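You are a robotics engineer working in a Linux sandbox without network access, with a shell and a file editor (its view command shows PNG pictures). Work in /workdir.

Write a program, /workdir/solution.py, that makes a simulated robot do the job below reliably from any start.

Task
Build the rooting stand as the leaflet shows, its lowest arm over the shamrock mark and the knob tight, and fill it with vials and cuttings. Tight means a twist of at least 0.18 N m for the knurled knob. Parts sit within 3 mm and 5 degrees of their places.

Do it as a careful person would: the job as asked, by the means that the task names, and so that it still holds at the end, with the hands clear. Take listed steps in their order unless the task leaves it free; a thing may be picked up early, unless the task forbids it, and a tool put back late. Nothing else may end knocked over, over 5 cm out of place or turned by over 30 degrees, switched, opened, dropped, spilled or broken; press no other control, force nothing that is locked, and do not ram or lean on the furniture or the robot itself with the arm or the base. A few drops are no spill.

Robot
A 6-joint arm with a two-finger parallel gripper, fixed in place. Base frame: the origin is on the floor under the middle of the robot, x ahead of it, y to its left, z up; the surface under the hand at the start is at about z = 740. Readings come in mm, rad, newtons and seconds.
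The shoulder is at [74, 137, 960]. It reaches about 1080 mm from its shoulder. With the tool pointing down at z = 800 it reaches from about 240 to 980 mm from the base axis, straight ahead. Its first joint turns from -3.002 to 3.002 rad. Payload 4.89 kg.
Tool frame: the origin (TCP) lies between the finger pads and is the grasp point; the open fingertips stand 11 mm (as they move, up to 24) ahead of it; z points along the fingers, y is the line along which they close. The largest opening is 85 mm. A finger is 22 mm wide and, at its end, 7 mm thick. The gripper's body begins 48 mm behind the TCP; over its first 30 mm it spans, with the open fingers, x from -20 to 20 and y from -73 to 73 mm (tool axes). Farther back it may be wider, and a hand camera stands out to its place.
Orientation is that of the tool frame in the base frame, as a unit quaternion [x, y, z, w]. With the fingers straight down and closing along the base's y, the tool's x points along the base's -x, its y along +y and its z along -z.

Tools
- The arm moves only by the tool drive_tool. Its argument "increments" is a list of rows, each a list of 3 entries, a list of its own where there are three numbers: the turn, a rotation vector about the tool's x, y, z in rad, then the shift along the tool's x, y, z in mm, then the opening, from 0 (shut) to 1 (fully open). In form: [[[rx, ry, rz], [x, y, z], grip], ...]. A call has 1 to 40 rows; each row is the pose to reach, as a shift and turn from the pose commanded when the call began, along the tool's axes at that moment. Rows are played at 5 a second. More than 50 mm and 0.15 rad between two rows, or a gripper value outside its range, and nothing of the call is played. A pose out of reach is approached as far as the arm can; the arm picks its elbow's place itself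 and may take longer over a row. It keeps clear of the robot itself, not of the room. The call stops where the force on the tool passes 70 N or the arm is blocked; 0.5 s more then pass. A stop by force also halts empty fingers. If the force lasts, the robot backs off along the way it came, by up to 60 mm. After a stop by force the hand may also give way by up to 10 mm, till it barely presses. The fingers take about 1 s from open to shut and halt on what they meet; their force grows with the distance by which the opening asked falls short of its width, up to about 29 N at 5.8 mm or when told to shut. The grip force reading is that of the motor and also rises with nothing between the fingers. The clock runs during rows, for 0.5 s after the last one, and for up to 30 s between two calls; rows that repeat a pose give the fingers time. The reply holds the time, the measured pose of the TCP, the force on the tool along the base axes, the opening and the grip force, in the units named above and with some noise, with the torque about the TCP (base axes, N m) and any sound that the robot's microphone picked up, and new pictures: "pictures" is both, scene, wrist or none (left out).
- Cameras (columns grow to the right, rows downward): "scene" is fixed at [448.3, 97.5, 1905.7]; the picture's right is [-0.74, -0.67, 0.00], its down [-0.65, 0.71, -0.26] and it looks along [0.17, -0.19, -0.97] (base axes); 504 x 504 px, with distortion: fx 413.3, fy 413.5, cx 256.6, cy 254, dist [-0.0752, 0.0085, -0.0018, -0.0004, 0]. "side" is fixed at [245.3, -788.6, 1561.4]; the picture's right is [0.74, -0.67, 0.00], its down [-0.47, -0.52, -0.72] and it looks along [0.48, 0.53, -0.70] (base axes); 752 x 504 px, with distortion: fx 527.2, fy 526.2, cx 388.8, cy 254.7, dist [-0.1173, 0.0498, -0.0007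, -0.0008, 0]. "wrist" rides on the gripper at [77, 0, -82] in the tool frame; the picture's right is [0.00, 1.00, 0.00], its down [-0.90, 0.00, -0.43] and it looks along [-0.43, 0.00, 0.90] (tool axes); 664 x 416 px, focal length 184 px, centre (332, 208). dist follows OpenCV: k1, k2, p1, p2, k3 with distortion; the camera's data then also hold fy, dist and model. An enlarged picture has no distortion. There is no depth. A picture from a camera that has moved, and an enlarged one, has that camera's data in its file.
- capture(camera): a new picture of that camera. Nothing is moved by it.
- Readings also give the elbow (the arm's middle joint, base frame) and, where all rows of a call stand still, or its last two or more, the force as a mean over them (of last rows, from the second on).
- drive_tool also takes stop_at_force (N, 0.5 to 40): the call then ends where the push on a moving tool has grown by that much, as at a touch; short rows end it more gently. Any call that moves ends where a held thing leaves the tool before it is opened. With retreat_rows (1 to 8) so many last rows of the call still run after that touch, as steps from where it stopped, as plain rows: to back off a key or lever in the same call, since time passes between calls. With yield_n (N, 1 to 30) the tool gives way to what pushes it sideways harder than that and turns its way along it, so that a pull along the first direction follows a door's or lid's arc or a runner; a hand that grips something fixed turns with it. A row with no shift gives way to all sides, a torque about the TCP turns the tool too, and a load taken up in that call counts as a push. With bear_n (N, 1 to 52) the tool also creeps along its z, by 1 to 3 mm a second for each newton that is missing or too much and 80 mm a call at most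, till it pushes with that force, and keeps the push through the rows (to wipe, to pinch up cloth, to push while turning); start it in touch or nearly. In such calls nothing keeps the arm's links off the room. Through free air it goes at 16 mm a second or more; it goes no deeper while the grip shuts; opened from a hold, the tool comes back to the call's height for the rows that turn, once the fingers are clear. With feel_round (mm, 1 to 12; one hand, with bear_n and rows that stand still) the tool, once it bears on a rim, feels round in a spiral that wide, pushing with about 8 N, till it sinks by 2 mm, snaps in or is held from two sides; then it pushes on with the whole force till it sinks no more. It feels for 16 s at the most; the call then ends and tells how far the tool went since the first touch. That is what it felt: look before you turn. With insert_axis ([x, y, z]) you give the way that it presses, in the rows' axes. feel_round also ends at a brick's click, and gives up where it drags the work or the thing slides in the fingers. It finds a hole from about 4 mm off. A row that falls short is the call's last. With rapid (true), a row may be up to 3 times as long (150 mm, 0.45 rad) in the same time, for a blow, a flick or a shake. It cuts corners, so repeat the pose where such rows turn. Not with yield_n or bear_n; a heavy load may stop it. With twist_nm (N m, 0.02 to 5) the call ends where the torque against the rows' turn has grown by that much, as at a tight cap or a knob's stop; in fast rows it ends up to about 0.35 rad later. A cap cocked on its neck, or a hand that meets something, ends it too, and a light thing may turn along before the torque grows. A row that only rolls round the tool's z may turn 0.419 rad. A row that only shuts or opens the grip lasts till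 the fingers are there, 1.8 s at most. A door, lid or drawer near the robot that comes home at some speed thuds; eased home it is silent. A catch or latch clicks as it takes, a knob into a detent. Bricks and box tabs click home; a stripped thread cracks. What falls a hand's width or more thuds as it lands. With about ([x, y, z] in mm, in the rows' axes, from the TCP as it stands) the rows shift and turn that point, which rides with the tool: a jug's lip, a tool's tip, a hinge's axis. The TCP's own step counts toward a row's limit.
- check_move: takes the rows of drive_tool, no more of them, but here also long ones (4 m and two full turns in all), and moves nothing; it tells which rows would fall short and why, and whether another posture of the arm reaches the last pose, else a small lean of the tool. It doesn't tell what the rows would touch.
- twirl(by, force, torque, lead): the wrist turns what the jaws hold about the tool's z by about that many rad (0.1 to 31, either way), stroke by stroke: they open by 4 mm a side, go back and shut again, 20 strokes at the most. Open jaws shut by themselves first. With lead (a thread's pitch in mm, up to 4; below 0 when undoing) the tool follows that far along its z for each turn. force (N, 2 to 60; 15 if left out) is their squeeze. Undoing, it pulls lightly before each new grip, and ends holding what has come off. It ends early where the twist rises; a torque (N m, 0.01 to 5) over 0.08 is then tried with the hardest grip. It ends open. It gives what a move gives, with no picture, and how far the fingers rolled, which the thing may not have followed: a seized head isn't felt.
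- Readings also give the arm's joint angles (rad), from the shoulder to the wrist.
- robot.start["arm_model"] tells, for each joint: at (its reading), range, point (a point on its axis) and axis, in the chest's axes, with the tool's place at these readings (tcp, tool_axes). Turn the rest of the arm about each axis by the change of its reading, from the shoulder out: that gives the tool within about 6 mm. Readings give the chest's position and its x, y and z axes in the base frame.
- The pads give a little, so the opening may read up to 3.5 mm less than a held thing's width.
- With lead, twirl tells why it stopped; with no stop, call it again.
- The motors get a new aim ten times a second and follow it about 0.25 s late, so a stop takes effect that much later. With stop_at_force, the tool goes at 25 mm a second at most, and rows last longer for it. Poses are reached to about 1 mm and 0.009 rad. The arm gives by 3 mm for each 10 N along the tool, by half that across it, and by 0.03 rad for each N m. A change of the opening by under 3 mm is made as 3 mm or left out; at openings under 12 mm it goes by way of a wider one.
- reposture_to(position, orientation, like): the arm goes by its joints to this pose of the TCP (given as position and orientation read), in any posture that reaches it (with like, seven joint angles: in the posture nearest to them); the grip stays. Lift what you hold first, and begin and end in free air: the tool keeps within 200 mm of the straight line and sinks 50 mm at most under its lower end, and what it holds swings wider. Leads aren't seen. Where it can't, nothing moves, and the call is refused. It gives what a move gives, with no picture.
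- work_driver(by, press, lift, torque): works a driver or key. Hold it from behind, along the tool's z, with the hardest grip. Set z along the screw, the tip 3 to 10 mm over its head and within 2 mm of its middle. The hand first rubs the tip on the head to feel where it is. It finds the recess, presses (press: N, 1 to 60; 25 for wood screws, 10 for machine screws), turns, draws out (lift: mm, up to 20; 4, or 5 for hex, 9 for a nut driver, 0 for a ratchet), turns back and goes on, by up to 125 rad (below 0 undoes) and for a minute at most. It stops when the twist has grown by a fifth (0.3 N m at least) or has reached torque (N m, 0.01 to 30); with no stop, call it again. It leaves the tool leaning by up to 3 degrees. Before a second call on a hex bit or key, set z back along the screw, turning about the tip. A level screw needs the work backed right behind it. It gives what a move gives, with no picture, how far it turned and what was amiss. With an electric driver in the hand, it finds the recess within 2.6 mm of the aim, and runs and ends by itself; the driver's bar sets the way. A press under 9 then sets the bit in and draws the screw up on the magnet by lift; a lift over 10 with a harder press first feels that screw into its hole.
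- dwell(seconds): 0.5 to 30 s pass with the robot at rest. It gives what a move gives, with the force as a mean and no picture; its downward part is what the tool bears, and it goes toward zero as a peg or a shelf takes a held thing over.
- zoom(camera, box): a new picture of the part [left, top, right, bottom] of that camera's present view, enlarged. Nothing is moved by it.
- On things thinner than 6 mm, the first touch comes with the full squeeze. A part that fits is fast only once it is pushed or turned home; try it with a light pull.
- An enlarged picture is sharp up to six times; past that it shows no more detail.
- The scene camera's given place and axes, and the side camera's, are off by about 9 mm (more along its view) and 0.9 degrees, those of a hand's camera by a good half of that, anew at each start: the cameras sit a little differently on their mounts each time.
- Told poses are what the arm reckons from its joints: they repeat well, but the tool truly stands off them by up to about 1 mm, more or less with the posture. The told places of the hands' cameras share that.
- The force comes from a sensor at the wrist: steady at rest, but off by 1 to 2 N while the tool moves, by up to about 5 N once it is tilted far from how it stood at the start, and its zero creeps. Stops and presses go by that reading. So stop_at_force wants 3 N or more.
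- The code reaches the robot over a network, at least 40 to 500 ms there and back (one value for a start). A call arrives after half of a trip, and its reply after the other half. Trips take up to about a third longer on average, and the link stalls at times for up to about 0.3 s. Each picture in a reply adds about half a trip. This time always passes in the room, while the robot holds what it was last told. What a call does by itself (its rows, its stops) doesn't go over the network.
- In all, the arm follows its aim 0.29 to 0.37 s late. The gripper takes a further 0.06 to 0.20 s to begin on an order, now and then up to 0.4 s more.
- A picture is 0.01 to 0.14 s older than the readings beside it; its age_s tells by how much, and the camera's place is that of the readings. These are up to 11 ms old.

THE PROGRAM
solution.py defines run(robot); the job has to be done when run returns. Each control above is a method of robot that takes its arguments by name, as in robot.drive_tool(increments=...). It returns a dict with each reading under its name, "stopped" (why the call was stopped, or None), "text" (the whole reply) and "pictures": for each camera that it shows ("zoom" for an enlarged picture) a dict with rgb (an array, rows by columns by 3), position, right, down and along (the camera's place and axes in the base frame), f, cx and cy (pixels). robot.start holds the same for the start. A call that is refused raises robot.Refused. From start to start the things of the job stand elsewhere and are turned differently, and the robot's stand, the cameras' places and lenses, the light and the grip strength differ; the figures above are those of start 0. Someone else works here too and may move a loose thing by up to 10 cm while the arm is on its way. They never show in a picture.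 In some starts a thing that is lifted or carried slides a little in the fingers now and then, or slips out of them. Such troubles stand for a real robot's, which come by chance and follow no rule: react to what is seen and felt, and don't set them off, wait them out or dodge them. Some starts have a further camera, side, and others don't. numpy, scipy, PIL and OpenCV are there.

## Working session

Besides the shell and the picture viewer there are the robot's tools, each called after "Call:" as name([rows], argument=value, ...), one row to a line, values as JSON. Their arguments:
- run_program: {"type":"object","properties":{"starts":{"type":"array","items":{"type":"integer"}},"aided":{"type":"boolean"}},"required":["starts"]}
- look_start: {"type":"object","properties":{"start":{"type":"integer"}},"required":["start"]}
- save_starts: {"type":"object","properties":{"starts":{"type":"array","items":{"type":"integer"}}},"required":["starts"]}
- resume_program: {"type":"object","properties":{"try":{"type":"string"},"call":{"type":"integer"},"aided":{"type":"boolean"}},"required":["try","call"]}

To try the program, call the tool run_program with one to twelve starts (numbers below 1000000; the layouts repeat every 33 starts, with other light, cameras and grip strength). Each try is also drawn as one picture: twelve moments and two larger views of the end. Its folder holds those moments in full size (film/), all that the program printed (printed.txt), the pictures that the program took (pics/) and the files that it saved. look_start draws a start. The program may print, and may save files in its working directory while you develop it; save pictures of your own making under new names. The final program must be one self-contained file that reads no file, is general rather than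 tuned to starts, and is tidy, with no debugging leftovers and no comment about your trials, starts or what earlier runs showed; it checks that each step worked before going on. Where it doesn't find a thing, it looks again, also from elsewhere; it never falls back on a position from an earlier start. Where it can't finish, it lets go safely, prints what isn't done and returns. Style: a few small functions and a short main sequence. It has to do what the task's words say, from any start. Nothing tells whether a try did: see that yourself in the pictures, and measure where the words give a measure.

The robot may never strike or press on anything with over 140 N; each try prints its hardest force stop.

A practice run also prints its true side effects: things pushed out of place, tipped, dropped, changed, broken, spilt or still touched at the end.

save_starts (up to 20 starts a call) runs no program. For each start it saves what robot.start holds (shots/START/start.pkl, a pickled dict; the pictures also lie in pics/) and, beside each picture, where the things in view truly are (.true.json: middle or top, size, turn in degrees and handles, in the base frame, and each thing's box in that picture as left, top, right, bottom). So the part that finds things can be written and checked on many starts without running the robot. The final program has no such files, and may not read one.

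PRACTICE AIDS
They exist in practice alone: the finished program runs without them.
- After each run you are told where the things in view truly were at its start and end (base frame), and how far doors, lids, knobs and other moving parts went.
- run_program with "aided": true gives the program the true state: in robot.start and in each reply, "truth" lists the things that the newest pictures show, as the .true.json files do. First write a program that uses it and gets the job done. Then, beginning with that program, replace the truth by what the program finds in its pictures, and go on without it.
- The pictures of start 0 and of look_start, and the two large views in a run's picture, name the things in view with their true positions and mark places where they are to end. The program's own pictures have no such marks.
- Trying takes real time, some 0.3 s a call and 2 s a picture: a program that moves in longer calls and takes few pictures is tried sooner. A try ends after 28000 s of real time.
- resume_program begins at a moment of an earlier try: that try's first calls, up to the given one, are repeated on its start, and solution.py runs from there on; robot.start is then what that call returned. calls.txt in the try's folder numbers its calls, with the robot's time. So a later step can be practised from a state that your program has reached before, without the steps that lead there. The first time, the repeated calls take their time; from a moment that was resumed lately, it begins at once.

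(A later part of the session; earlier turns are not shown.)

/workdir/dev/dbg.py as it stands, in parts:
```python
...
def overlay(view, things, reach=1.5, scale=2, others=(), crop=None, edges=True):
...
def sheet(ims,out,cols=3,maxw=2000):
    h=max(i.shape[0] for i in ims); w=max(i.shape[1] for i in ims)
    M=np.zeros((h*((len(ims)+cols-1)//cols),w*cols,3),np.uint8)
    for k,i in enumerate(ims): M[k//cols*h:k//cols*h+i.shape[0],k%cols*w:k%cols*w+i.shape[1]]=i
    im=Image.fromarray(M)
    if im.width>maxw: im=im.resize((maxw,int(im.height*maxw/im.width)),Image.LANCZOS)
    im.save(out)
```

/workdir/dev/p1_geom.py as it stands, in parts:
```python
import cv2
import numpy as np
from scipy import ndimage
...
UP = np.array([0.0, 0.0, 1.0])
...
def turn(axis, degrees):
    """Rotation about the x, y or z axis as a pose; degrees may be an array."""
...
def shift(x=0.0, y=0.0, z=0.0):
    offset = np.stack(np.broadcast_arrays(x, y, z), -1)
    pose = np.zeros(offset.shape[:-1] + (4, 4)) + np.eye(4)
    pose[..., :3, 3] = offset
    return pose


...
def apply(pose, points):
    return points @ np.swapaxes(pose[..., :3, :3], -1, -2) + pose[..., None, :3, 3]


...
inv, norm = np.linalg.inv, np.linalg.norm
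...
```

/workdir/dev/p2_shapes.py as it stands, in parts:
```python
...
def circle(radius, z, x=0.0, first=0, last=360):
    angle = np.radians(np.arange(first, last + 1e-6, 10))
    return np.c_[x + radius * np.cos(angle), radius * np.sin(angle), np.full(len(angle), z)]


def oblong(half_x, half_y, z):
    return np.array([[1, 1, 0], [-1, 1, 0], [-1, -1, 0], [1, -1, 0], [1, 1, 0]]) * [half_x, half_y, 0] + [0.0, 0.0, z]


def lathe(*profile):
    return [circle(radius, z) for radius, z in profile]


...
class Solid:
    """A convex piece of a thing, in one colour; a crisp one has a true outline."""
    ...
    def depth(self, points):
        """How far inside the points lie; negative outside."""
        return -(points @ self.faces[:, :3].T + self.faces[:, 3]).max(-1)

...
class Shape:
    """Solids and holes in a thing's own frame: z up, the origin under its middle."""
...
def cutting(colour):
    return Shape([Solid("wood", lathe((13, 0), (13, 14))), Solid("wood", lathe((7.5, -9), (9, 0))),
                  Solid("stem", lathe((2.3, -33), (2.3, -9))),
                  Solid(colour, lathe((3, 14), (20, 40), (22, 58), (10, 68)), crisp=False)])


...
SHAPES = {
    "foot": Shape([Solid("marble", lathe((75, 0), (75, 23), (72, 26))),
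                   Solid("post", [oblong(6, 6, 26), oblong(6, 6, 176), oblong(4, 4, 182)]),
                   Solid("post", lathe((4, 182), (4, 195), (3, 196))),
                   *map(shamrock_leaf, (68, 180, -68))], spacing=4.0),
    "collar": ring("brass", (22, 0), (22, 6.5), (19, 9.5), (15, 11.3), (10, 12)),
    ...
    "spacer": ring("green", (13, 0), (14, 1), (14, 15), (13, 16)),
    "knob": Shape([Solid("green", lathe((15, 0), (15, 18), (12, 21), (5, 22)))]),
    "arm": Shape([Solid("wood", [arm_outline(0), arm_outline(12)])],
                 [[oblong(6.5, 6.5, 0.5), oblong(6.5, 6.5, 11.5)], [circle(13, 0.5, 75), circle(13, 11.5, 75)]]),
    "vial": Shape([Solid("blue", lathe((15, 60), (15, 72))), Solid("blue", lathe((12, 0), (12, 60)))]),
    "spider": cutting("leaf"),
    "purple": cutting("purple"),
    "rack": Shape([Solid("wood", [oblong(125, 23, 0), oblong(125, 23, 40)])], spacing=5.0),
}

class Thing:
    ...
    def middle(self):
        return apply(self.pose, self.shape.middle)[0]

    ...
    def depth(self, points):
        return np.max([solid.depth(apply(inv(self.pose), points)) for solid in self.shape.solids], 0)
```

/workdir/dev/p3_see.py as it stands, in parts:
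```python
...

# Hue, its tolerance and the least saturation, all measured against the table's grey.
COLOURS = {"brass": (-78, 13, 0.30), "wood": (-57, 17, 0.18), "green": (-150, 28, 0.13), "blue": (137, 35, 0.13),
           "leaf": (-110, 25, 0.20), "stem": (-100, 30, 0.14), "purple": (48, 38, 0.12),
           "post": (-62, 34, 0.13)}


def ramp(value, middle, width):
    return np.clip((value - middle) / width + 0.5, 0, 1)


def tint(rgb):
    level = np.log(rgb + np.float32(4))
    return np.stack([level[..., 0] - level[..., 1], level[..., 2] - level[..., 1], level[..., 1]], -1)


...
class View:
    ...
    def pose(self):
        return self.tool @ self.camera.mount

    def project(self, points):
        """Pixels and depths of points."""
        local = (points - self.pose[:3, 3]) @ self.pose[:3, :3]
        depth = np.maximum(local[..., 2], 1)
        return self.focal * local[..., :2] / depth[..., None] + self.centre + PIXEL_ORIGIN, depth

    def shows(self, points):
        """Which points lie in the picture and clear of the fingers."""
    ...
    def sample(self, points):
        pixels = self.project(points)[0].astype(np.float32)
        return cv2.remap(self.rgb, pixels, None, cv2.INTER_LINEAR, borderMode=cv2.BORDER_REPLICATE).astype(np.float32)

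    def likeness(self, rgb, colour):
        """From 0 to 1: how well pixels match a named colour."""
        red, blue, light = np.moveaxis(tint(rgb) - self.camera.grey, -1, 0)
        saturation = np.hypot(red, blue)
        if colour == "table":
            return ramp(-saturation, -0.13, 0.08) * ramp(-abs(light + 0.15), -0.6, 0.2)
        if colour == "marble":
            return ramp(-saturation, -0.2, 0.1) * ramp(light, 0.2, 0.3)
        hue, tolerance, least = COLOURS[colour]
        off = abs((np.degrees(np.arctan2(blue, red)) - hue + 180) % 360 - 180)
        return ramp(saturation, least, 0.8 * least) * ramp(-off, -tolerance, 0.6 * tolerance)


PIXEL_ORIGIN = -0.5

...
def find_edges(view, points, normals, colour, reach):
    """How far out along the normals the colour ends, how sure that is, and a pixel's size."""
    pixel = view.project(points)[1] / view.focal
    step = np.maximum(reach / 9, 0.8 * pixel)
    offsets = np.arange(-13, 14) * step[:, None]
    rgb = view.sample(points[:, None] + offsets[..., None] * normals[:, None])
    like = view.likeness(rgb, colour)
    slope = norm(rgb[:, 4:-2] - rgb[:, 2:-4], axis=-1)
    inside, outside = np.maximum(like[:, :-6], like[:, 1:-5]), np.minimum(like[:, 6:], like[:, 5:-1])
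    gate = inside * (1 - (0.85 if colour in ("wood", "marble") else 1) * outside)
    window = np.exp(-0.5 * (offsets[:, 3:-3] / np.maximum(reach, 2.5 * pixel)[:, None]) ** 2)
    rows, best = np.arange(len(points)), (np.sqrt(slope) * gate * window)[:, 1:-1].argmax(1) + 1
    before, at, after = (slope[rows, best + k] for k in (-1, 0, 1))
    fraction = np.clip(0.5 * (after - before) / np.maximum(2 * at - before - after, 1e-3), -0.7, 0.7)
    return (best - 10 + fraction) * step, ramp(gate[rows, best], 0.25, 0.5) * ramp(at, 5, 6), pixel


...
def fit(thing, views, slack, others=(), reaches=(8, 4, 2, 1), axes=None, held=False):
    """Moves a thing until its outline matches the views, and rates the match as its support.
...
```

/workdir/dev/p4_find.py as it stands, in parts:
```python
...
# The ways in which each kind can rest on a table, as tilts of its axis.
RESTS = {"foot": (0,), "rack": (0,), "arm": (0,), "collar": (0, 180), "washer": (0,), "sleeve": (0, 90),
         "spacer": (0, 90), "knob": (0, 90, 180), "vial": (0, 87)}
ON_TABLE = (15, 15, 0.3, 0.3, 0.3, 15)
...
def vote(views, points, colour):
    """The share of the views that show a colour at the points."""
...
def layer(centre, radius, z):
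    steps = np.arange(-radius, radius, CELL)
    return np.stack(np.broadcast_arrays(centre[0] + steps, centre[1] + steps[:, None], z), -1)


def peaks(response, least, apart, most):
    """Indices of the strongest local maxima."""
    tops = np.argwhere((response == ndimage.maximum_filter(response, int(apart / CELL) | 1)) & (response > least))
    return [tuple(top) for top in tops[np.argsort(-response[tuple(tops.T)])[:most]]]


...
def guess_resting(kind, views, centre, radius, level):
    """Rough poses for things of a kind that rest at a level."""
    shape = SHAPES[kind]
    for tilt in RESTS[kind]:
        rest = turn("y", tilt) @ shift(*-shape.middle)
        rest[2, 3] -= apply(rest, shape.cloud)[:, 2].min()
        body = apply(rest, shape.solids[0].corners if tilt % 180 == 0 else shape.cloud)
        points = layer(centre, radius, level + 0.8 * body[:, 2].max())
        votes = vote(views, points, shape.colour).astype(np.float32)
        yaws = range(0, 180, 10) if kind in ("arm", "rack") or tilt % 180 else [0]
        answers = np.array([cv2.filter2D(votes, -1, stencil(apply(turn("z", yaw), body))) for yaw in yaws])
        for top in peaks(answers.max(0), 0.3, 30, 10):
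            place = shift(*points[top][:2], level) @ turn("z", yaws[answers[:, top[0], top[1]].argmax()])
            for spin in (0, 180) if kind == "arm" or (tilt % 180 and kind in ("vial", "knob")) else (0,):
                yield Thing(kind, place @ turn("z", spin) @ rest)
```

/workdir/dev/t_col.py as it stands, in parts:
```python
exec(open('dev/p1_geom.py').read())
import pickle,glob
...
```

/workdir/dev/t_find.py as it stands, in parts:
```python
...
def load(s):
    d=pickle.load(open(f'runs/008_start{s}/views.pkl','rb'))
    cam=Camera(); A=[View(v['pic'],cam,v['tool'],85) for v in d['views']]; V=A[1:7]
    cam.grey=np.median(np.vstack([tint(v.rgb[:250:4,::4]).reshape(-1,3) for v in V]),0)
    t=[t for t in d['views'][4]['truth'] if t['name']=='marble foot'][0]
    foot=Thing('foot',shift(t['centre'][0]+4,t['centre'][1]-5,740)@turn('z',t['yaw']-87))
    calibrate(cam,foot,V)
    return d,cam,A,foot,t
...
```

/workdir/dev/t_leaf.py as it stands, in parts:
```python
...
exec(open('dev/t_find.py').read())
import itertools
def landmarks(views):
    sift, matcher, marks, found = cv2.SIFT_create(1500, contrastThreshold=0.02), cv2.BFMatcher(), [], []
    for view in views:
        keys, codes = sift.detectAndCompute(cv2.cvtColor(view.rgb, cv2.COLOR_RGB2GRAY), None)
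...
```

View /workdir/pics/a.png

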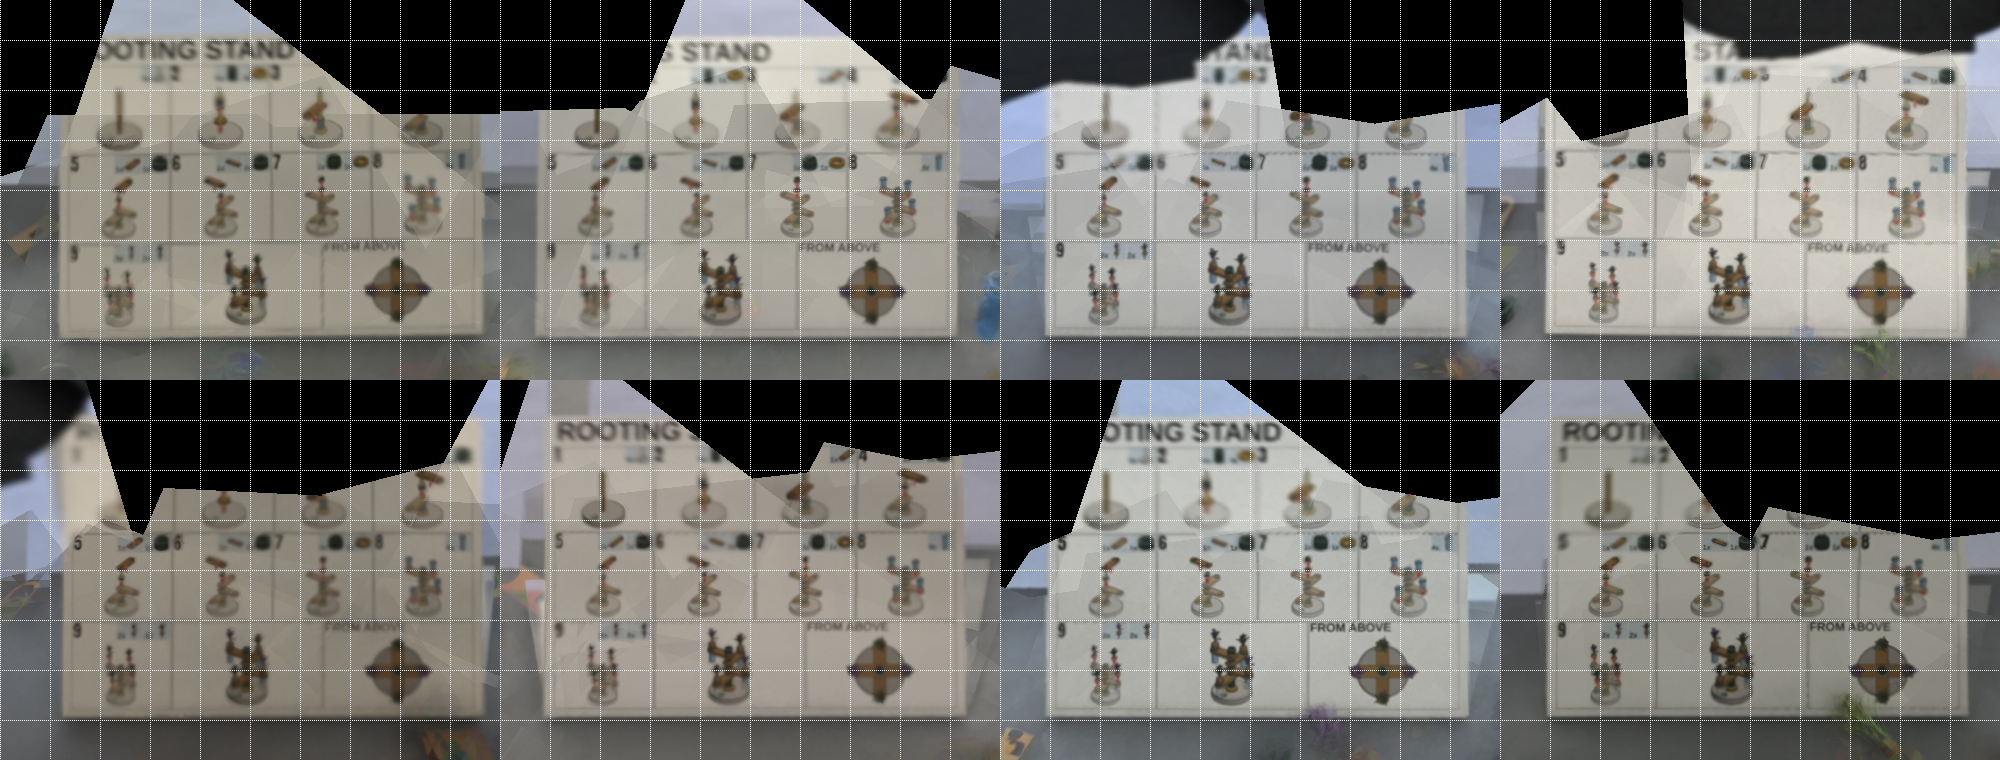

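```bash
cd /workdir && python3 - <<'E'
s=open('dev/p2_shapes.py').read()
s=s.replace('''    "rack": Shape([Solid("wood", [oblong(125, 23, 0), oblong(125, 23, 40)])], spacing=5.0),
''','''    "tall rack": Shape([Solid("wood", [oblong(130, 28, 0), oblong(130, 28, 42)])], spacing=5.0),
    "low rack": Shape([Solid("wood", [oblong(117.5, 28, 0), oblong(117.5, 28, 32)])], spacing=5.0),
    "leaflet": Shape([Solid("paper", [apply(turn("y", -30) @ shift(z=148.5) @ turn("y", 90), oblong(148.5, 210, z))
                                      for z in (0, -3)])], spacing=8.0),
''')
s=s.replace('lathe((15, 0), (15, 18), (12, 21), (5, 22))','lathe((15.3, 0), (15.3, 17), (11, 21), (4, 22))')
s=s.replace('lathe((12, 0), (12, 60))','lathe((10.3, 0), (13, 60))')
s=s.replace('oblong(6, 6, 176), oblong(4, 4, 182)','oblong(6, 6, 175.5), oblong(4, 4, 181.5)').replace('lathe((4, 182), (4, 195), (3, 196))','lathe((4, 181.5), (4, 194.5), (3, 195.5))')
open('dev/p2_shapes.py','w').write(s)
s=open('dev/p4_find.py').read()
s=s.replace('"rack": (0,),','"tall rack": (0,), "low rack": (0,),').replace('kind in ("arm", "rack") or tilt % 180','shape.high[0] > 90 or tilt % 180').replace('shape.high[0] > 90 or','shape.high[0] > 80 or')
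open('dev/p4_find.py','w').write(s)
E
cat > dev/t_cork.py <<'E'
__name__='x'
exec(open('dev/t_find.py').read())
ims=[]
for s in (1,3,4,12,14,15,16,19):
    d,cam,A,foot,t=load(s)
    R=max((fit(g,A[1:],ON_TABLE,[foot],reaches=(10,5,2,1)) for g in guess_resting('tall rack',A[1:],foot.middle,700,740)),key=lambda g:g.support)
    M=max((fit(g,A[1:],ON_TABLE,[foot],reaches=(10,5,2,1)) for g in guess_resting('arm',A[1:],foot.middle,700,740)),key=lambda g:g.support)
    for t,pts in ((R,np.array([[x,y,42] for x in range(-120,121,10) for y in (-22,22)])),(M,np.array([[x,y,12] for x in range(15,55,3) for y in (-10,0,10)]))):
        out=[]
        for v in A[1:]:
            P=apply(t.pose,pts)[None]; k=v.shows(P)
            if k.sum()>10:
                a,b,l=np.median(tint(v.sample(P))[k]-cam.grey,0); out.append((np.degrees(np.arctan2(b,a)),np.hypot(a,b),l))
        out=np.array(out); print(s,t.kind,'hue',out[:,0].min().round(),out[:,0].max().round(),'sat',out[:,1].min().round(2),out[:,1].max().round(2),'light',out[:,2].min().round(2),out[:,2].max().round(2))
    v=max(A[7:],key=lambda v:v.shows(R.cloud).mean()-norm(v.pose[:3,3]-R.middle)/3000)
    a,b,l=np.moveaxis(tint(v.rgb.astype(np.float32))-cam.grey,-1,0); h=np.degrees(np.arctan2(b,a))
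    c=cv2.applyColorMap(np.clip((h+120)/90*255,0,255).astype(np.uint8),cv2.COLORMAP_JET)[...,::-1]*(np.hypot(a,b)>.15)[...,None]
    if s in (1,3,14,16): ims+=[v.rgb,c.astype(np.uint8)]
sheet(ims,'pics/a.png',2)
E
python3 dev/t_cork.py
```

```text
1 tall rack hue -52.0 -48.0 sat 0.35 0.39 light -0.2 -0.02
1 arm hue -61.0 -51.0 sat 0.25 0.48 light 0.06 0.25
3 tall rack hue -51.0 -48.0 sat 0.3 0.37 light -0.11 0.04
3 arm hue -62.0 -60.0 sat 0.38 0.45 light 0.13 0.28
4 tall rack hue -48.0 -46.0 sat 0.33 0.35 light -0.19 0.02
4 arm hue -60.0 -56.0 sat 0.3 0.4 light 0.19 0.2
12 tall rack hue -49.0 -48.0 sat 0.35 0.38 light -0.17 -0.04
12 arm hue -62.0 -57.0 sat 0.35 0.46 light 0.09 0.34
14 tall rack hue -50.0 -44.0 sat 0.27 0.38 light -0.15 0.05
14 arm hue -63.0 -57.0 sat 0.3 0.47 light 0.29 0.48
15 tall rack hue -49.0 -46.0 sat 0.32 0.4 light -0.12 0.01
15 arm hue -60.0 -55.0 sat 0.26 0.48 light 0.17 0.38
16 tall rack hue -51.0 -45.0 sat 0.27 0.39 light -0.16 0.07
16 arm hue -62.0 -56.0 sat 0.33 0.48 light 0.06 0.25
19 tall rack hue -49.0 -46.0 sat 0.34 0.41 light -0.22 -0.01
19 arm hue -59.0 -57.0 sat 0.45 0.48 light 0.06 0.15
```

View /workdir/pics/a.png

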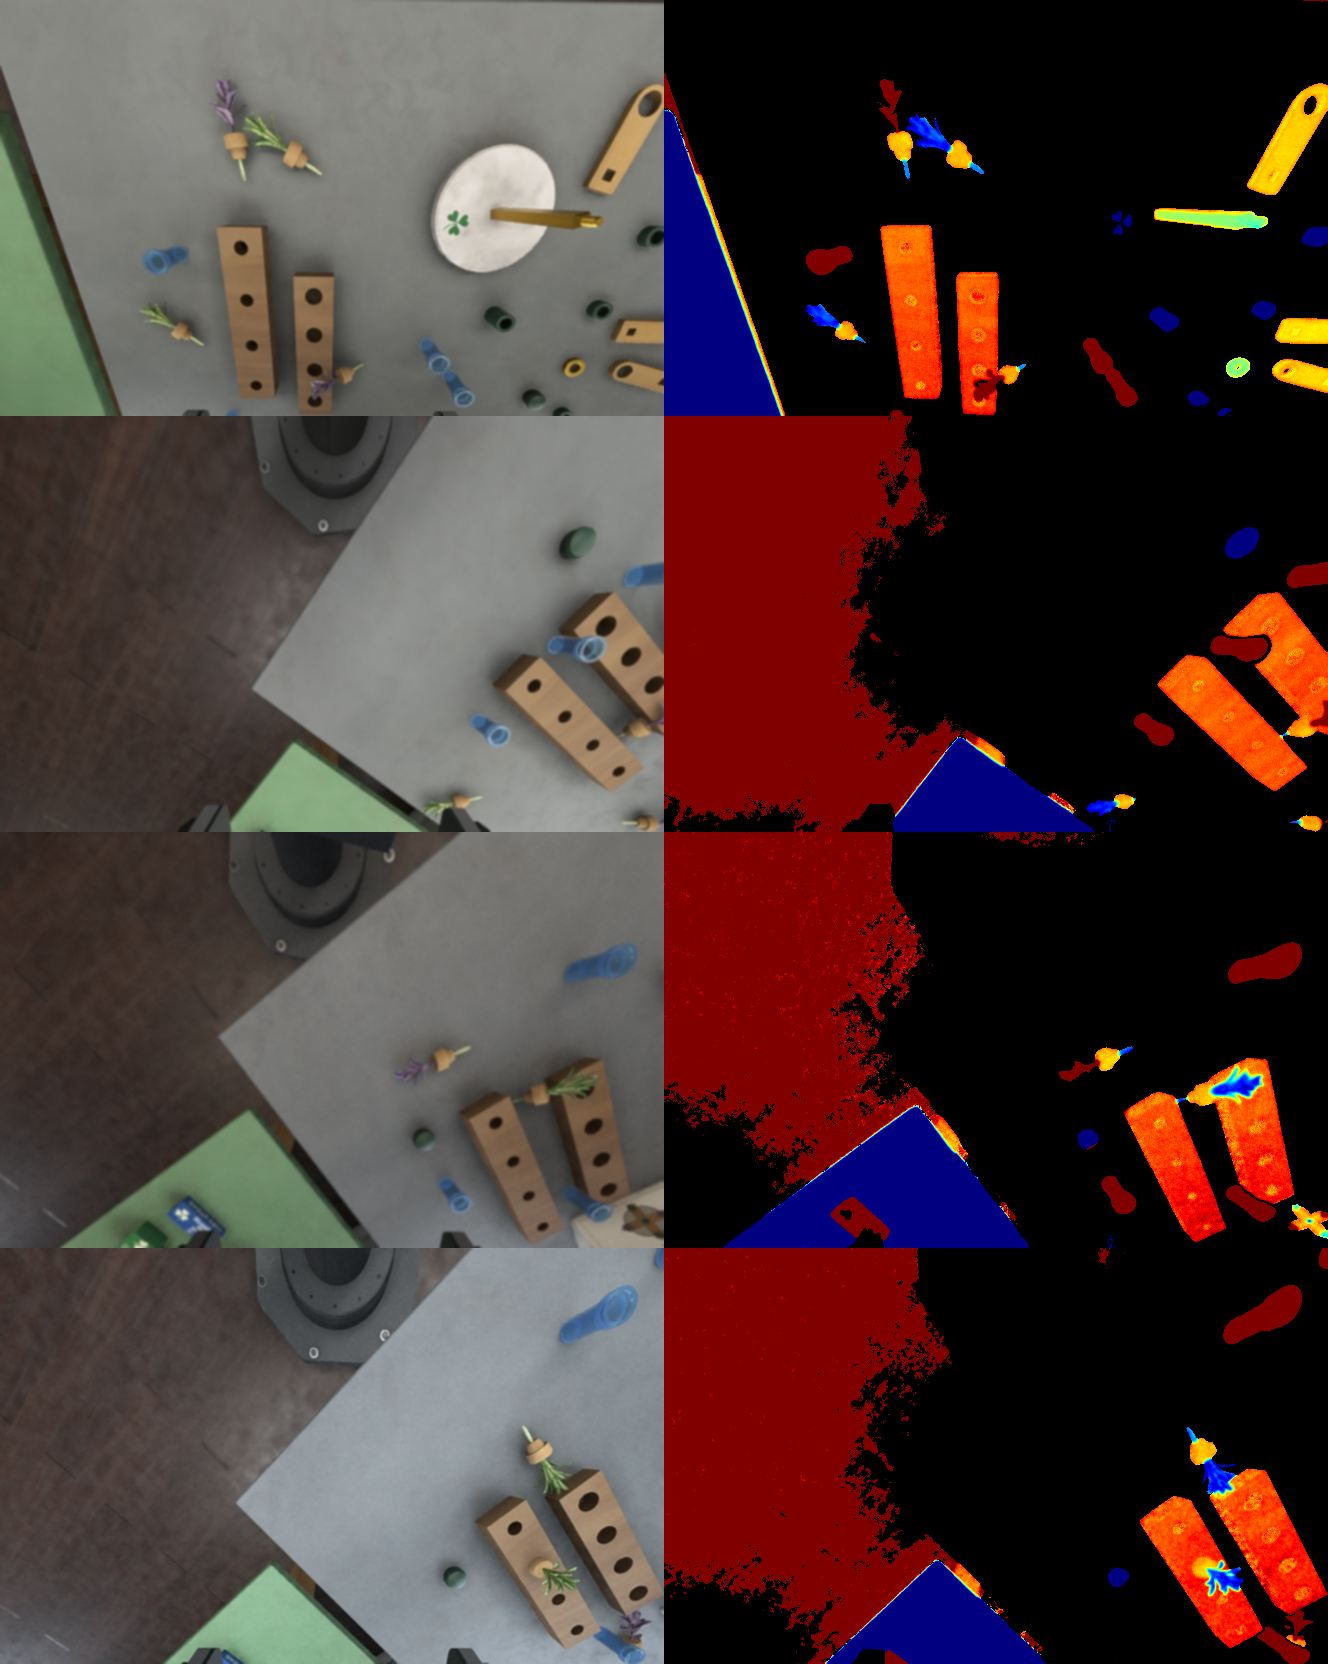

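```bash
cd /workdir && python3 - <<'E'
s=open('dev/p3_see.py').read()
a=s.index('# Hue, its tolerance'); b=s.index('def ramp')
s=s[:a]+'''# Hue, its tolerance and the least saturation, all measured against the table's grey.
COLOURS = {"brass": (-78, 13, 0.30), "post": (-62, 34, 0.13), "wood": (-55, 17, 0.16), "oak": (-57, 15, 0.16),
           "green": (-150, 28, 0.13), "blue": (137, 35, 0.13), "leaf": (-110, 25, 0.20), "stem": (-102, 30, 0.14),
           "purple": (48, 42, 0.12)}
# The least lightness of what has no colour.
WHITES = {"table": -0.8, "paper": 0.05, "marble": 0.2}


'''+s[b:]
a=s.index('        if colour == "table"'); b=s.index('PIXEL_ORIGIN = ')
s=s[:a]+'''        if colour in WHITES:
            return ramp(-saturation, -0.17, 0.1) * ramp(light, WHITES[colour], 0.3)
        hue, tolerance, least = COLOURS[colour]
        off = (np.degrees(np.arctan2(blue, red)) - hue + 180) % 360 - 180
        like = ramp(saturation, least, 0.8 * least) * ramp(-abs(off), -tolerance, 0.6 * tolerance)
        return like * (0.5 + 0.5 * ramp(light / 0.2 - off / 6, -0.5, 1.2)) if colour == "oak" else like


'''+s[b:]
s=s.replace('''(0.85 if colour in ("wood", "marble") else 1)''','''(0.85 if colour in ("wood", *WHITES) else 1)''')
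open('dev/p3_see.py','w').write(s)
s=open('dev/p2_shapes.py').read()
s=s.replace('Solid("wood", lathe((13, 0), (13, 14))), Solid("wood", lathe((7.5, -9), (9, 0)))','Solid("oak", lathe((13, 0), (13, 14))), Solid("oak", lathe((7.5, -9), (9, 0)))').replace('Solid("wood", [arm_outline','Solid("oak", [arm_outline')
open('dev/p2_shapes.py','w').write(s)
s=open('dev/p1_geom.py').read()
s=s.replace('import cv2\n','import itertools\n\nimport cv2\n')
open('dev/p1_geom.py','w').write(s)
E
cat >> dev/p4_find.py <<'E'


def guess_cuttings(kind, views, centre, radius, level):
    """Rough poses for cuttings in any position: leaves first, then the cork and stem that go with them."""
    colour = SHAPES[kind].solids[-1].colour
    points = np.array([layer(centre, radius, level + z) for z in range(12, 110, 16)])
    votes = np.array([vote(views, plane, colour) ** 2 for plane in points], np.float32)
    answers = ndimage.gaussian_filter(votes, (0, 2, 2)) - ndimage.gaussian_filter(votes, (0, 8, 8))
    yaw, tilt = np.array([(yaw, tilt) for tilt in range(0, 121, 8)
                          for yaw in np.linspace(0, 360, 1 + int(45 * np.sin(np.radians(tilt))), endpoint=False)]).T
    turns = turn("z", yaw) @ turn("y", tilt)
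    cork = np.vstack([circle(9, -3)[:-1:6], circle(9, 3)[3::6], np.outer([-12, 0], UP)])
    stem, leaves = np.outer(np.arange(-36, -19, 4), UP), np.outer(np.arange(18, 50, 4), UP)
    for top in peaks(answers.max(0), 0.12, 30, 6):
        tuft = points[answers[:, top[0], top[1]].argmax()][top]
        poses = np.vstack([shift(*tuft) @ turns @ shift(z=-way) for way in (24, 32, 40, 48)])
        poses = poses[poses[:, 2, 3] > level + 8]
        for _ in range(2):
            corks = vote(views, apply(poses, cork), "oak").mean(1)
            scores = (corks ** 2 + 0.4 * vote(views, apply(poses, stem), "stem").mean(1)
                      + 0.4 * vote(views, apply(poses, leaves), colour).mean(1))
            best = poses[scores.argmax()]
            near = turns[turns[:, :3, 2] @ best[:3, 2] > 0.9]
            poses = np.vstack([shift(*best[:3, 3] + offset) @ near for offset in itertools.product((-4, 0, 4), repeat=3)])
        yield Thing(kind, best @ shift(z=-7))


def landmarks(views):
    """Places of the features that two views have in common."""
    sift, marks, found = cv2.SIFT_create(1500, contrastThreshold=0.02), [], [np.zeros((0, 3))]
    for view in views:
        keys, codes = sift.detectAndCompute(cv2.cvtColor(view.rgb, cv2.COLOR_RGB2GRAY), None)
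        if len(keys) > 2:
            rays = np.insert((cv2.KeyPoint_convert(keys) - view.centre - PIXEL_ORIGIN) / view.focal, 2, 1, axis=1)
            marks.append((view.pose[:3, 3], rays @ view.pose[:3, :3].T / norm(rays, axis=1, keepdims=True), codes))
    for (eye, rays, codes), (other_eye, other_rays, other_codes) in itertools.combinations(marks, 2):
        pairs = [(a.queryIdx, a.trainIdx) for a, b in cv2.BFMatcher().knnMatch(codes, other_codes, 2)
                 if a.distance < 0.8 * b.distance]
        first, second = np.array(pairs, int).reshape(-1, 2).T
        across, between = np.cross(rays[first], other_rays[second]), other_eye - eye
        sine = norm(across, axis=1) + 1e-9
        way = (np.cross(between, other_rays[second]) * across).sum(1) / sine ** 2
        meet = (sine > 0.15) & (abs(across @ between) < 2 * sine) & (way > 100)
        found.append((eye + rays[first] * way[:, None])[meet])
    return np.vstack(found)


def find_leaflet(views, level):
    """The leaning board that carries most of the features above the table, or None."""
    points, best = landmarks(views) - level * UP, np.zeros((0, 3))
    points = points[(points[:, 2] > 30) & (points[:, 2] < 260)]
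    for yaw in range(360):
        lean = turn("z", yaw) @ turn("y", -30)
        local = points @ lean[:3, :3]
        for axis, extent in ((0, 8), (1, 390)) if len(local) else ():
            local = local[np.argsort(local[:, axis])]
            ends = np.searchsorted(local[:, axis], local[:, axis] + extent)
            first = (ends - np.arange(len(ends))).argmax()
            local = local[first:ends[first]]
        if len(local) > len(best):
            best, facing = local, yaw
    if len(best) < 20:
        return None
    place = shift(np.median(best[:, 0]) / np.cos(np.radians(30)), np.percentile(best[:, 1], (1, 99)).mean(), level)
    return fit(Thing("leaflet", turn("z", facing) @ place), views, (2, 30, 0.3, 0.3, 0.3, 1), reaches=(30, 20, 10))


def aim_at_shamrock(foot, views):
    """Turns the foot's model so that its shamrock lies where the views show green."""
    leaves = np.array([solid.corners.mean(0) for solid in foot.shape.solids[-3:]])
    poses = foot.pose @ turn("z", np.arange(0, 360, 3))
    foot.pose = poses[vote(views, apply(poses, leaves), "green").mean(1).argmax()]


def slack_of(kind):
    return ON_TABLE if kind in RESTS else (8, 8, 8, 15, 15, 15)


def clash(thing, other):
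    """Whether two things would take up the same room."""
    if norm(thing.middle - other.middle) > thing.shape.radius + other.shape.radius:
        return False
    inner = [apply(a.pose, 0.7 * a.shape.solids[0].corners + 0.3 * a.shape.solids[0].corners.mean(0))
             for a in (thing, other)]
    return any((b.shape.solids[0].depth(apply(inv(b.pose), np.vstack([points, points.mean(0)]))) > 0).mean() > share
               for points, b, share in ((inner[0], other, 0.25), (inner[1], thing, 0.25)))


def on_table(thing, views, level):
    """Whether the grey table shows around a thing."""
    points = shift(*thing.middle[:2], level)[:3, 3] + circle(1, 0) * (thing.shape.radius + 8) * np.array([[[1]], [[1.6]]])
    return vote(views, points, "table").mean() > 0.25


def detect(kinds, views, centre, radius, level, known):
    """The things of these kinds near a centre that are not known yet, the best matches first."""
    guesses = []
    for kind in kinds:
        for thing in (guess_resting if kind in RESTS else guess_cuttings)(kind, views, centre, radius, level):
            if not any(clash(thing, other) for other in known) and on_table(thing, views, level):
                if kind == "foot":
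                    aim_at_shamrock(thing, views)
                guesses.append(fit(thing, views, slack_of(kind), known, reaches=(10, 5, 2, 1)))
    found = []
    for thing in sorted(guesses, key=lambda guess: -guess.support):
        if thing.support > 0.25 and not any(clash(thing, other) for other in (*known, *found)):
            found.append(thing)
    return found
E
cat > dev/t_map.py <<'E'
__name__='x'
exec(open('dev/t_find.py').read())
ims=[]
for s in map(int,sys.argv[1:]):
    d,cam,A,foot,t=load(s); t0=time.time(); V=A[1:]
    L=find_leaflet(A,740); known=[foot,L]
    known+=detect(['tall rack','low rack'],V,foot.middle,750,740,known)
    F=detect(['arm','collar','washer','sleeve','spacer','knob','vial'],V,foot.middle,750,740,known); known+=F
    C=detect(['spider','purple'],V,foot.middle,750,740,known); known+=C
    print(s,'%.0fs'%(time.time()-t0),' '.join('%s:%.2f'%(k.kind,k.support) for k in known))
    for c in C:
        tr=[t for t in d['views'][-1]['truth']+d['start']['truth'] if t['name'].split()[0]==c.kind and norm(np.array(t['centre'])-apply(c.pose,18*UP)[0])<20]
        print('    ',c.kind,'%.2f'%c.support,apply(c.pose,18*UP)[0].round(),'tilt %.0f'%np.degrees(np.arccos(c.pose[2,2])),[(t['centre'],t['tilt']) for t in tr[:1]])
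        vs=sorted([v for v in V if v.shows(c.cloud).all()],key=lambda v:v.project(c.middle)[1])[:2]
        for v in vs:
            u=(v.project(apply(c.pose,10*UP)[0])[0]*3).astype(int); im=np.pad(overlay(v,[c],scale=3,others=known),((125,125),(125,125),(0,0)))
            ims.append(im[u[1]:u[1]+250,u[0]:u[0]+250])
sheet(ims,'pics/a.png',8)
E
python3 dev/t_map.py 1 3 4 12 14 15 16 19
```

```text
1 40s foot:0.88 leaflet:0.58 tall rack:0.84 low rack:0.59 vial:0.89 sleeve:0.87 vial:0.82 spacer:0.82 vial:0.81 vial:0.80 spacer:0.77 arm:0.77 washer:0.75 knob:0.73 arm:0.73 arm:0.71 arm:0.70 spacer:0.69 collar:0.66 vial:0.34 vial:0.33 vial:0.32 vial:0.25 spider:0.84 spider:0.83 purple:0.81 purple:0.78
     spider 0.84 [340. 206. 756.] tilt 79 [([338.0, 206.0, 754.0], 79)]
     spider 0.83 [636. 243. 755.] tilt 86 []
     purple 0.81 [511. 479. 772.] tilt 56 [([508.0, 477.0, 770.0], 56)]
     purple 0.78 [371. 152. 753.] tilt 89 []
3 37s foot:0.87 leaflet:0.76 tall rack:0.83 low rack:0.82 knob:0.88 vial:0.86 vial:0.85 vial:0.85 sleeve:0.84 spacer:0.83 spacer:0.83 vial:0.81 washer:0.78 spacer:0.77 collar:0.75 arm:0.73 arm:0.70 arm:0.70 arm:0.64 vial:0.30 spider:0.82 purple:0.78 purple:0.78 spider:0.25
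     spider 0.82 [773. 109. 756.] tilt 85 []
     purple 0.78 [656. 383. 771.] tilt 56 [([658.0, 384.0, 770.0], 55)]
     purple 0.78 [857. 466. 754.] tilt 88 []
     spider 0.25 [757.  66. 847.] tilt 66 []
4 37s foot:0.91 leaflet:0.70 tall rack:0.93 low rack:0.87 vial:0.88 sleeve:0.88 spacer:0.88 vial:0.88 knob:0.86 spacer:0.85 vial:0.85 vial:0.84 washer:0.83 spacer:0.82 arm:0.77 arm:0.77 collar:0.75 arm:0.70 arm:0.70 spider:0.87 purple:0.84 purple:0.82 spider:0.81
     spider 0.87 [285. 275. 756.] tilt 79 [([282.0, 273.0, 757.0], 82)]
     purple 0.84 [659. 528. 753.] tilt 89 []
     purple 0.82 [645. 365. 770.] tilt 57 [([644.0, 362.0, 770.0], 58)]
     spider 0.81 [833. 412. 754.] tilt 90 []
12 43s foot:0.92 leaflet:0.66 low rack:0.86 tall rack:0.82 vial:0.89 vial:0.88 sleeve:0.86 vial:0.84 spacer:0.84 vial:0.81 spacer:0.80 knob:0.79 spacer:0.78 arm:0.78 washer:0.77 collar:0.75 arm:0.73 arm:0.73 arm:0.70 sleeve:0.38 sleeve:0.35 vial:0.33 vial:0.32 vial:0.28 vial:0.27 purple:0.84 purple:0.79 spider:0.70
     purple 0.84 [ 567. -192.  756.] tilt 81 [([567.0, -189.0, 756.0], 83)]
     purple 0.79 [728.  90. 758.] tilt 75 []
     spider 0.70 [765. 104. 755.] tilt 86 [([764.0, 105.0, 753.0], 84)]
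14 40s foot:0.87 leaflet:0.73 tall rack:0.82 low rack:0.80 vial:0.87 vial:0.85 vial:0.85 vial:0.84 spacer:0.83 sleeve:0.83 washer:0.81 knob:0.79 spacer:0.78 collar:0.76 arm:0.75 arm:0.74 spacer:0.73 arm:0.72 arm:0.66 vial:0.48 spacer:0.38 vial:0.37 vial:0.29 vial:0.28 spider:0.85 purple:0.82 purple:0.82 spider:0.79
     spider 0.85 [ 438. -418.  772.] tilt 51 [([435.0, -418.0, 773.0], 53)]
     purple 0.82 [ 568. -273.  756.] tilt 84 []
     purple 0.82 [ 276. -414.  752.] tilt 90 [([277.0, -413.0, 757.0], 87)]
     spider 0.79 [ 630. -794.  753.] tilt 86 []
15 39s foot:0.89 leaflet:0.64 low rack:0.90 tall rack:0.88 vial:0.87 spacer:0.85 vial:0.85 vial:0.83 sleeve:0.83 vial:0.83 knob:0.78 spacer:0.78 arm:0.75 arm:0.74 arm:0.73 collar:0.72 washer:0.66 arm:0.66 spacer:0.57 vial:0.29 sleeve:0.28 vial:0.28 vial:0.28 vial:0.27 vial:0.25 spider:0.85 purple:0.85 spider:0.82 purple:0.81
     spider 0.85 [325. -60. 757.] tilt 84 [([326.0, -61.0, 753.0], 84)]
     purple 0.85 [729.  74. 756.] tilt 82 [([732.0, 75.0, 756.0], 82)]
     spider 0.82 [580. -14. 757.] tilt 82 []
     purple 0.81 [ 598. -327.  756.] tilt 84 []
16 38s foot:0.89 leaflet:0.65 low rack:0.89 tall rack:0.86 spacer:0.85 spacer:0.84 knob:0.84 washer:0.83 vial:0.83 vial:0.82 vial:0.82 sleeve:0.82 spacer:0.82 vial:0.80 arm:0.74 collar:0.74 arm:0.73 arm:0.73 arm:0.72 sleeve:0.31 vial:0.29 vial:0.26 purple:0.84 spider:0.81 purple:0.75
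     purple 0.84 [555. 625. 755.] tilt 84 []
     spider 0.81 [465. 290. 756.] tilt 84 [([464.0, 291.0, 753.0], 84)]
     purple 0.75 [728. 530. 754.] tilt 89 [([731.0, 530.0, 757.0], 87)]
19 38s foot:0.91 leaflet:0.69 tall rack:0.89 low rack:0.88 sleeve:0.90 vial:0.89 spacer:0.87 vial:0.87 vial:0.85 knob:0.85 vial:0.84 spacer:0.84 arm:0.81 washer:0.80 spacer:0.77 arm:0.75 arm:0.72 collar:0.71 arm:0.57 vial:0.38 vial:0.38 vial:0.28 spider:0.82 purple:0.81 purple:0.80 spider:0.80 purple:0.51
     spider 0.82 [ 430. -468.  754.] tilt 86 [([431.0, -468.0, 753.0], 84)]
     purple 0.81 [ 373. -892.  755.] tilt 86 []
     purple 0.80 [ 217. -492.  756.] tilt 86 [([217.0, -491.0, 757.0], 87)]
     spider 0.80 [ 649. -611.  756.] tilt 78 []
     purple 0.51 [ 367. -869.  789.] tilt 25 []
```

View /workdir/pics/a.png

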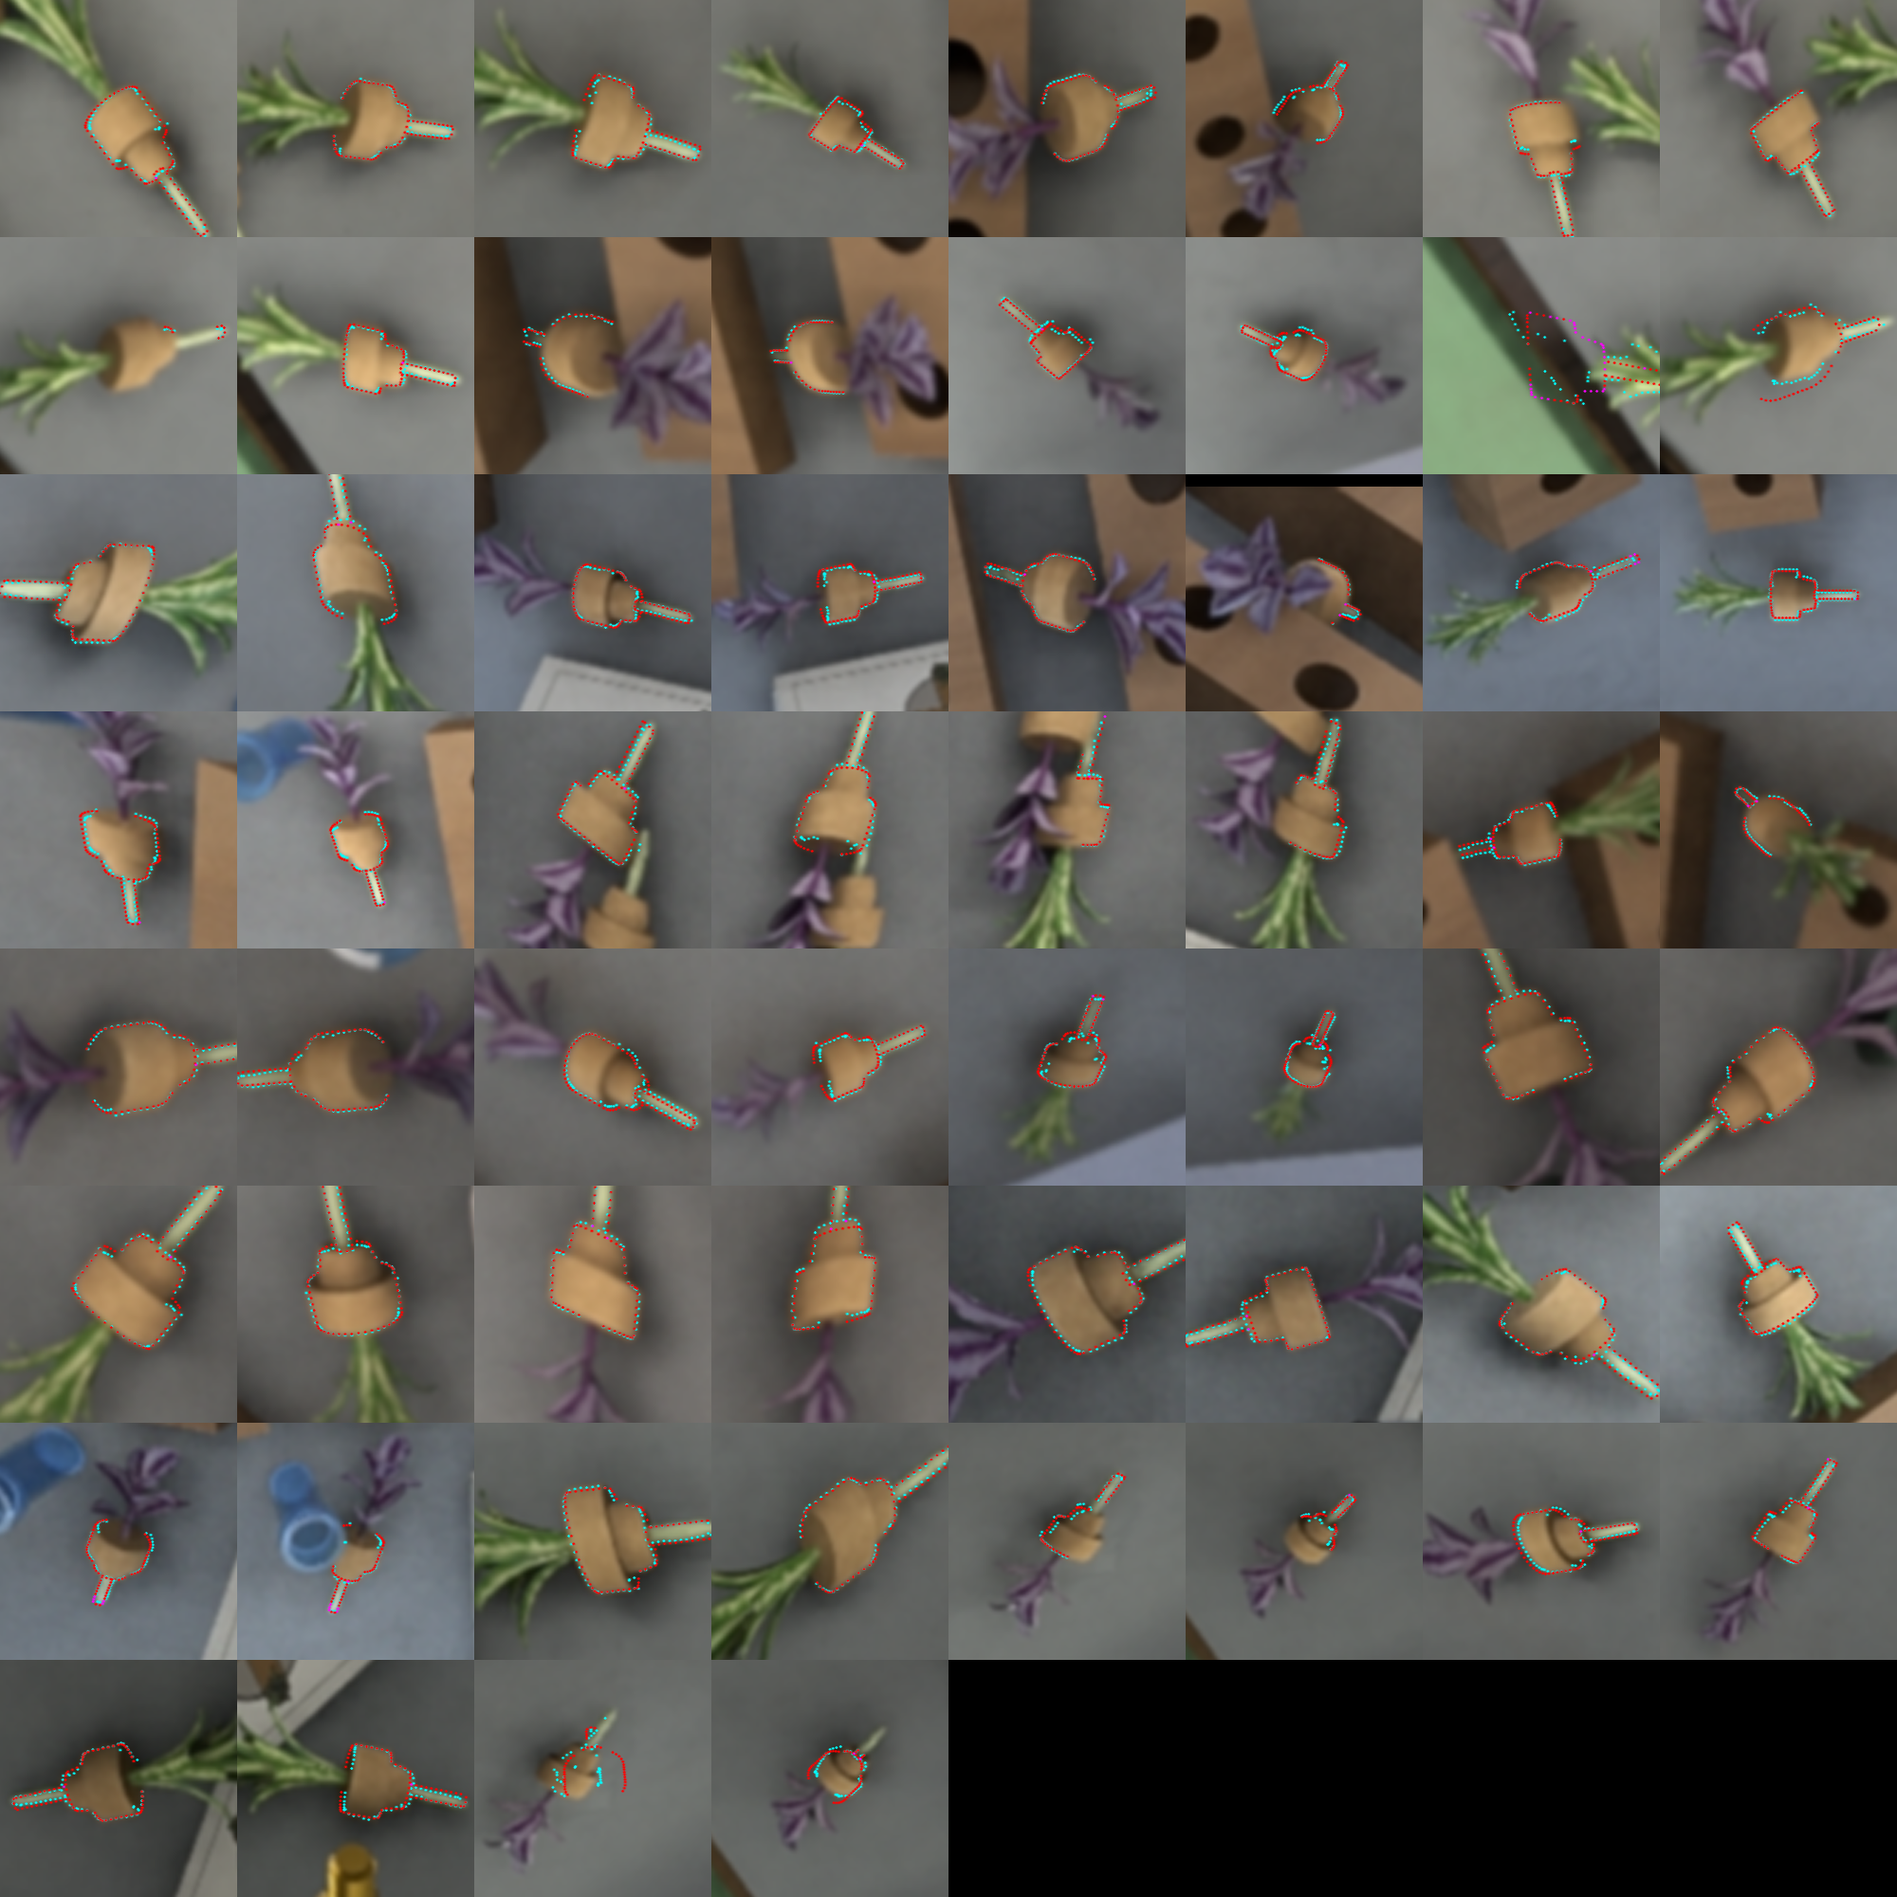

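```bash
cd /workdir && cat > dev/t_tab.py <<'E'
__name__='x'
exec(open('dev/t_find.py').read())
ims=[]
for s in (1,3,4,12,14,15,16,19):
    d,cam,A,foot,t=load(s); V=A[1:]
    P=layer(foot.middle,900,740)[::2,::2]
    S=np.array([np.where(v.shows(P)[...,None],v.sample(P),np.nan) for v in V]); 
    import warnings; warnings.simplefilter('ignore')
    im=np.nan_to_num(np.nanmedian(S,0)).astype(np.uint8)
    g=vote(V,P,'table'); 
    ims+=[im[::-1],np.repeat((g*255).astype(np.uint8)[::-1,:,None],3,2)]
sheet(ims,'pics/a.png',6)
E
python3 dev/t_tab.py
```

```text
(no output)
```

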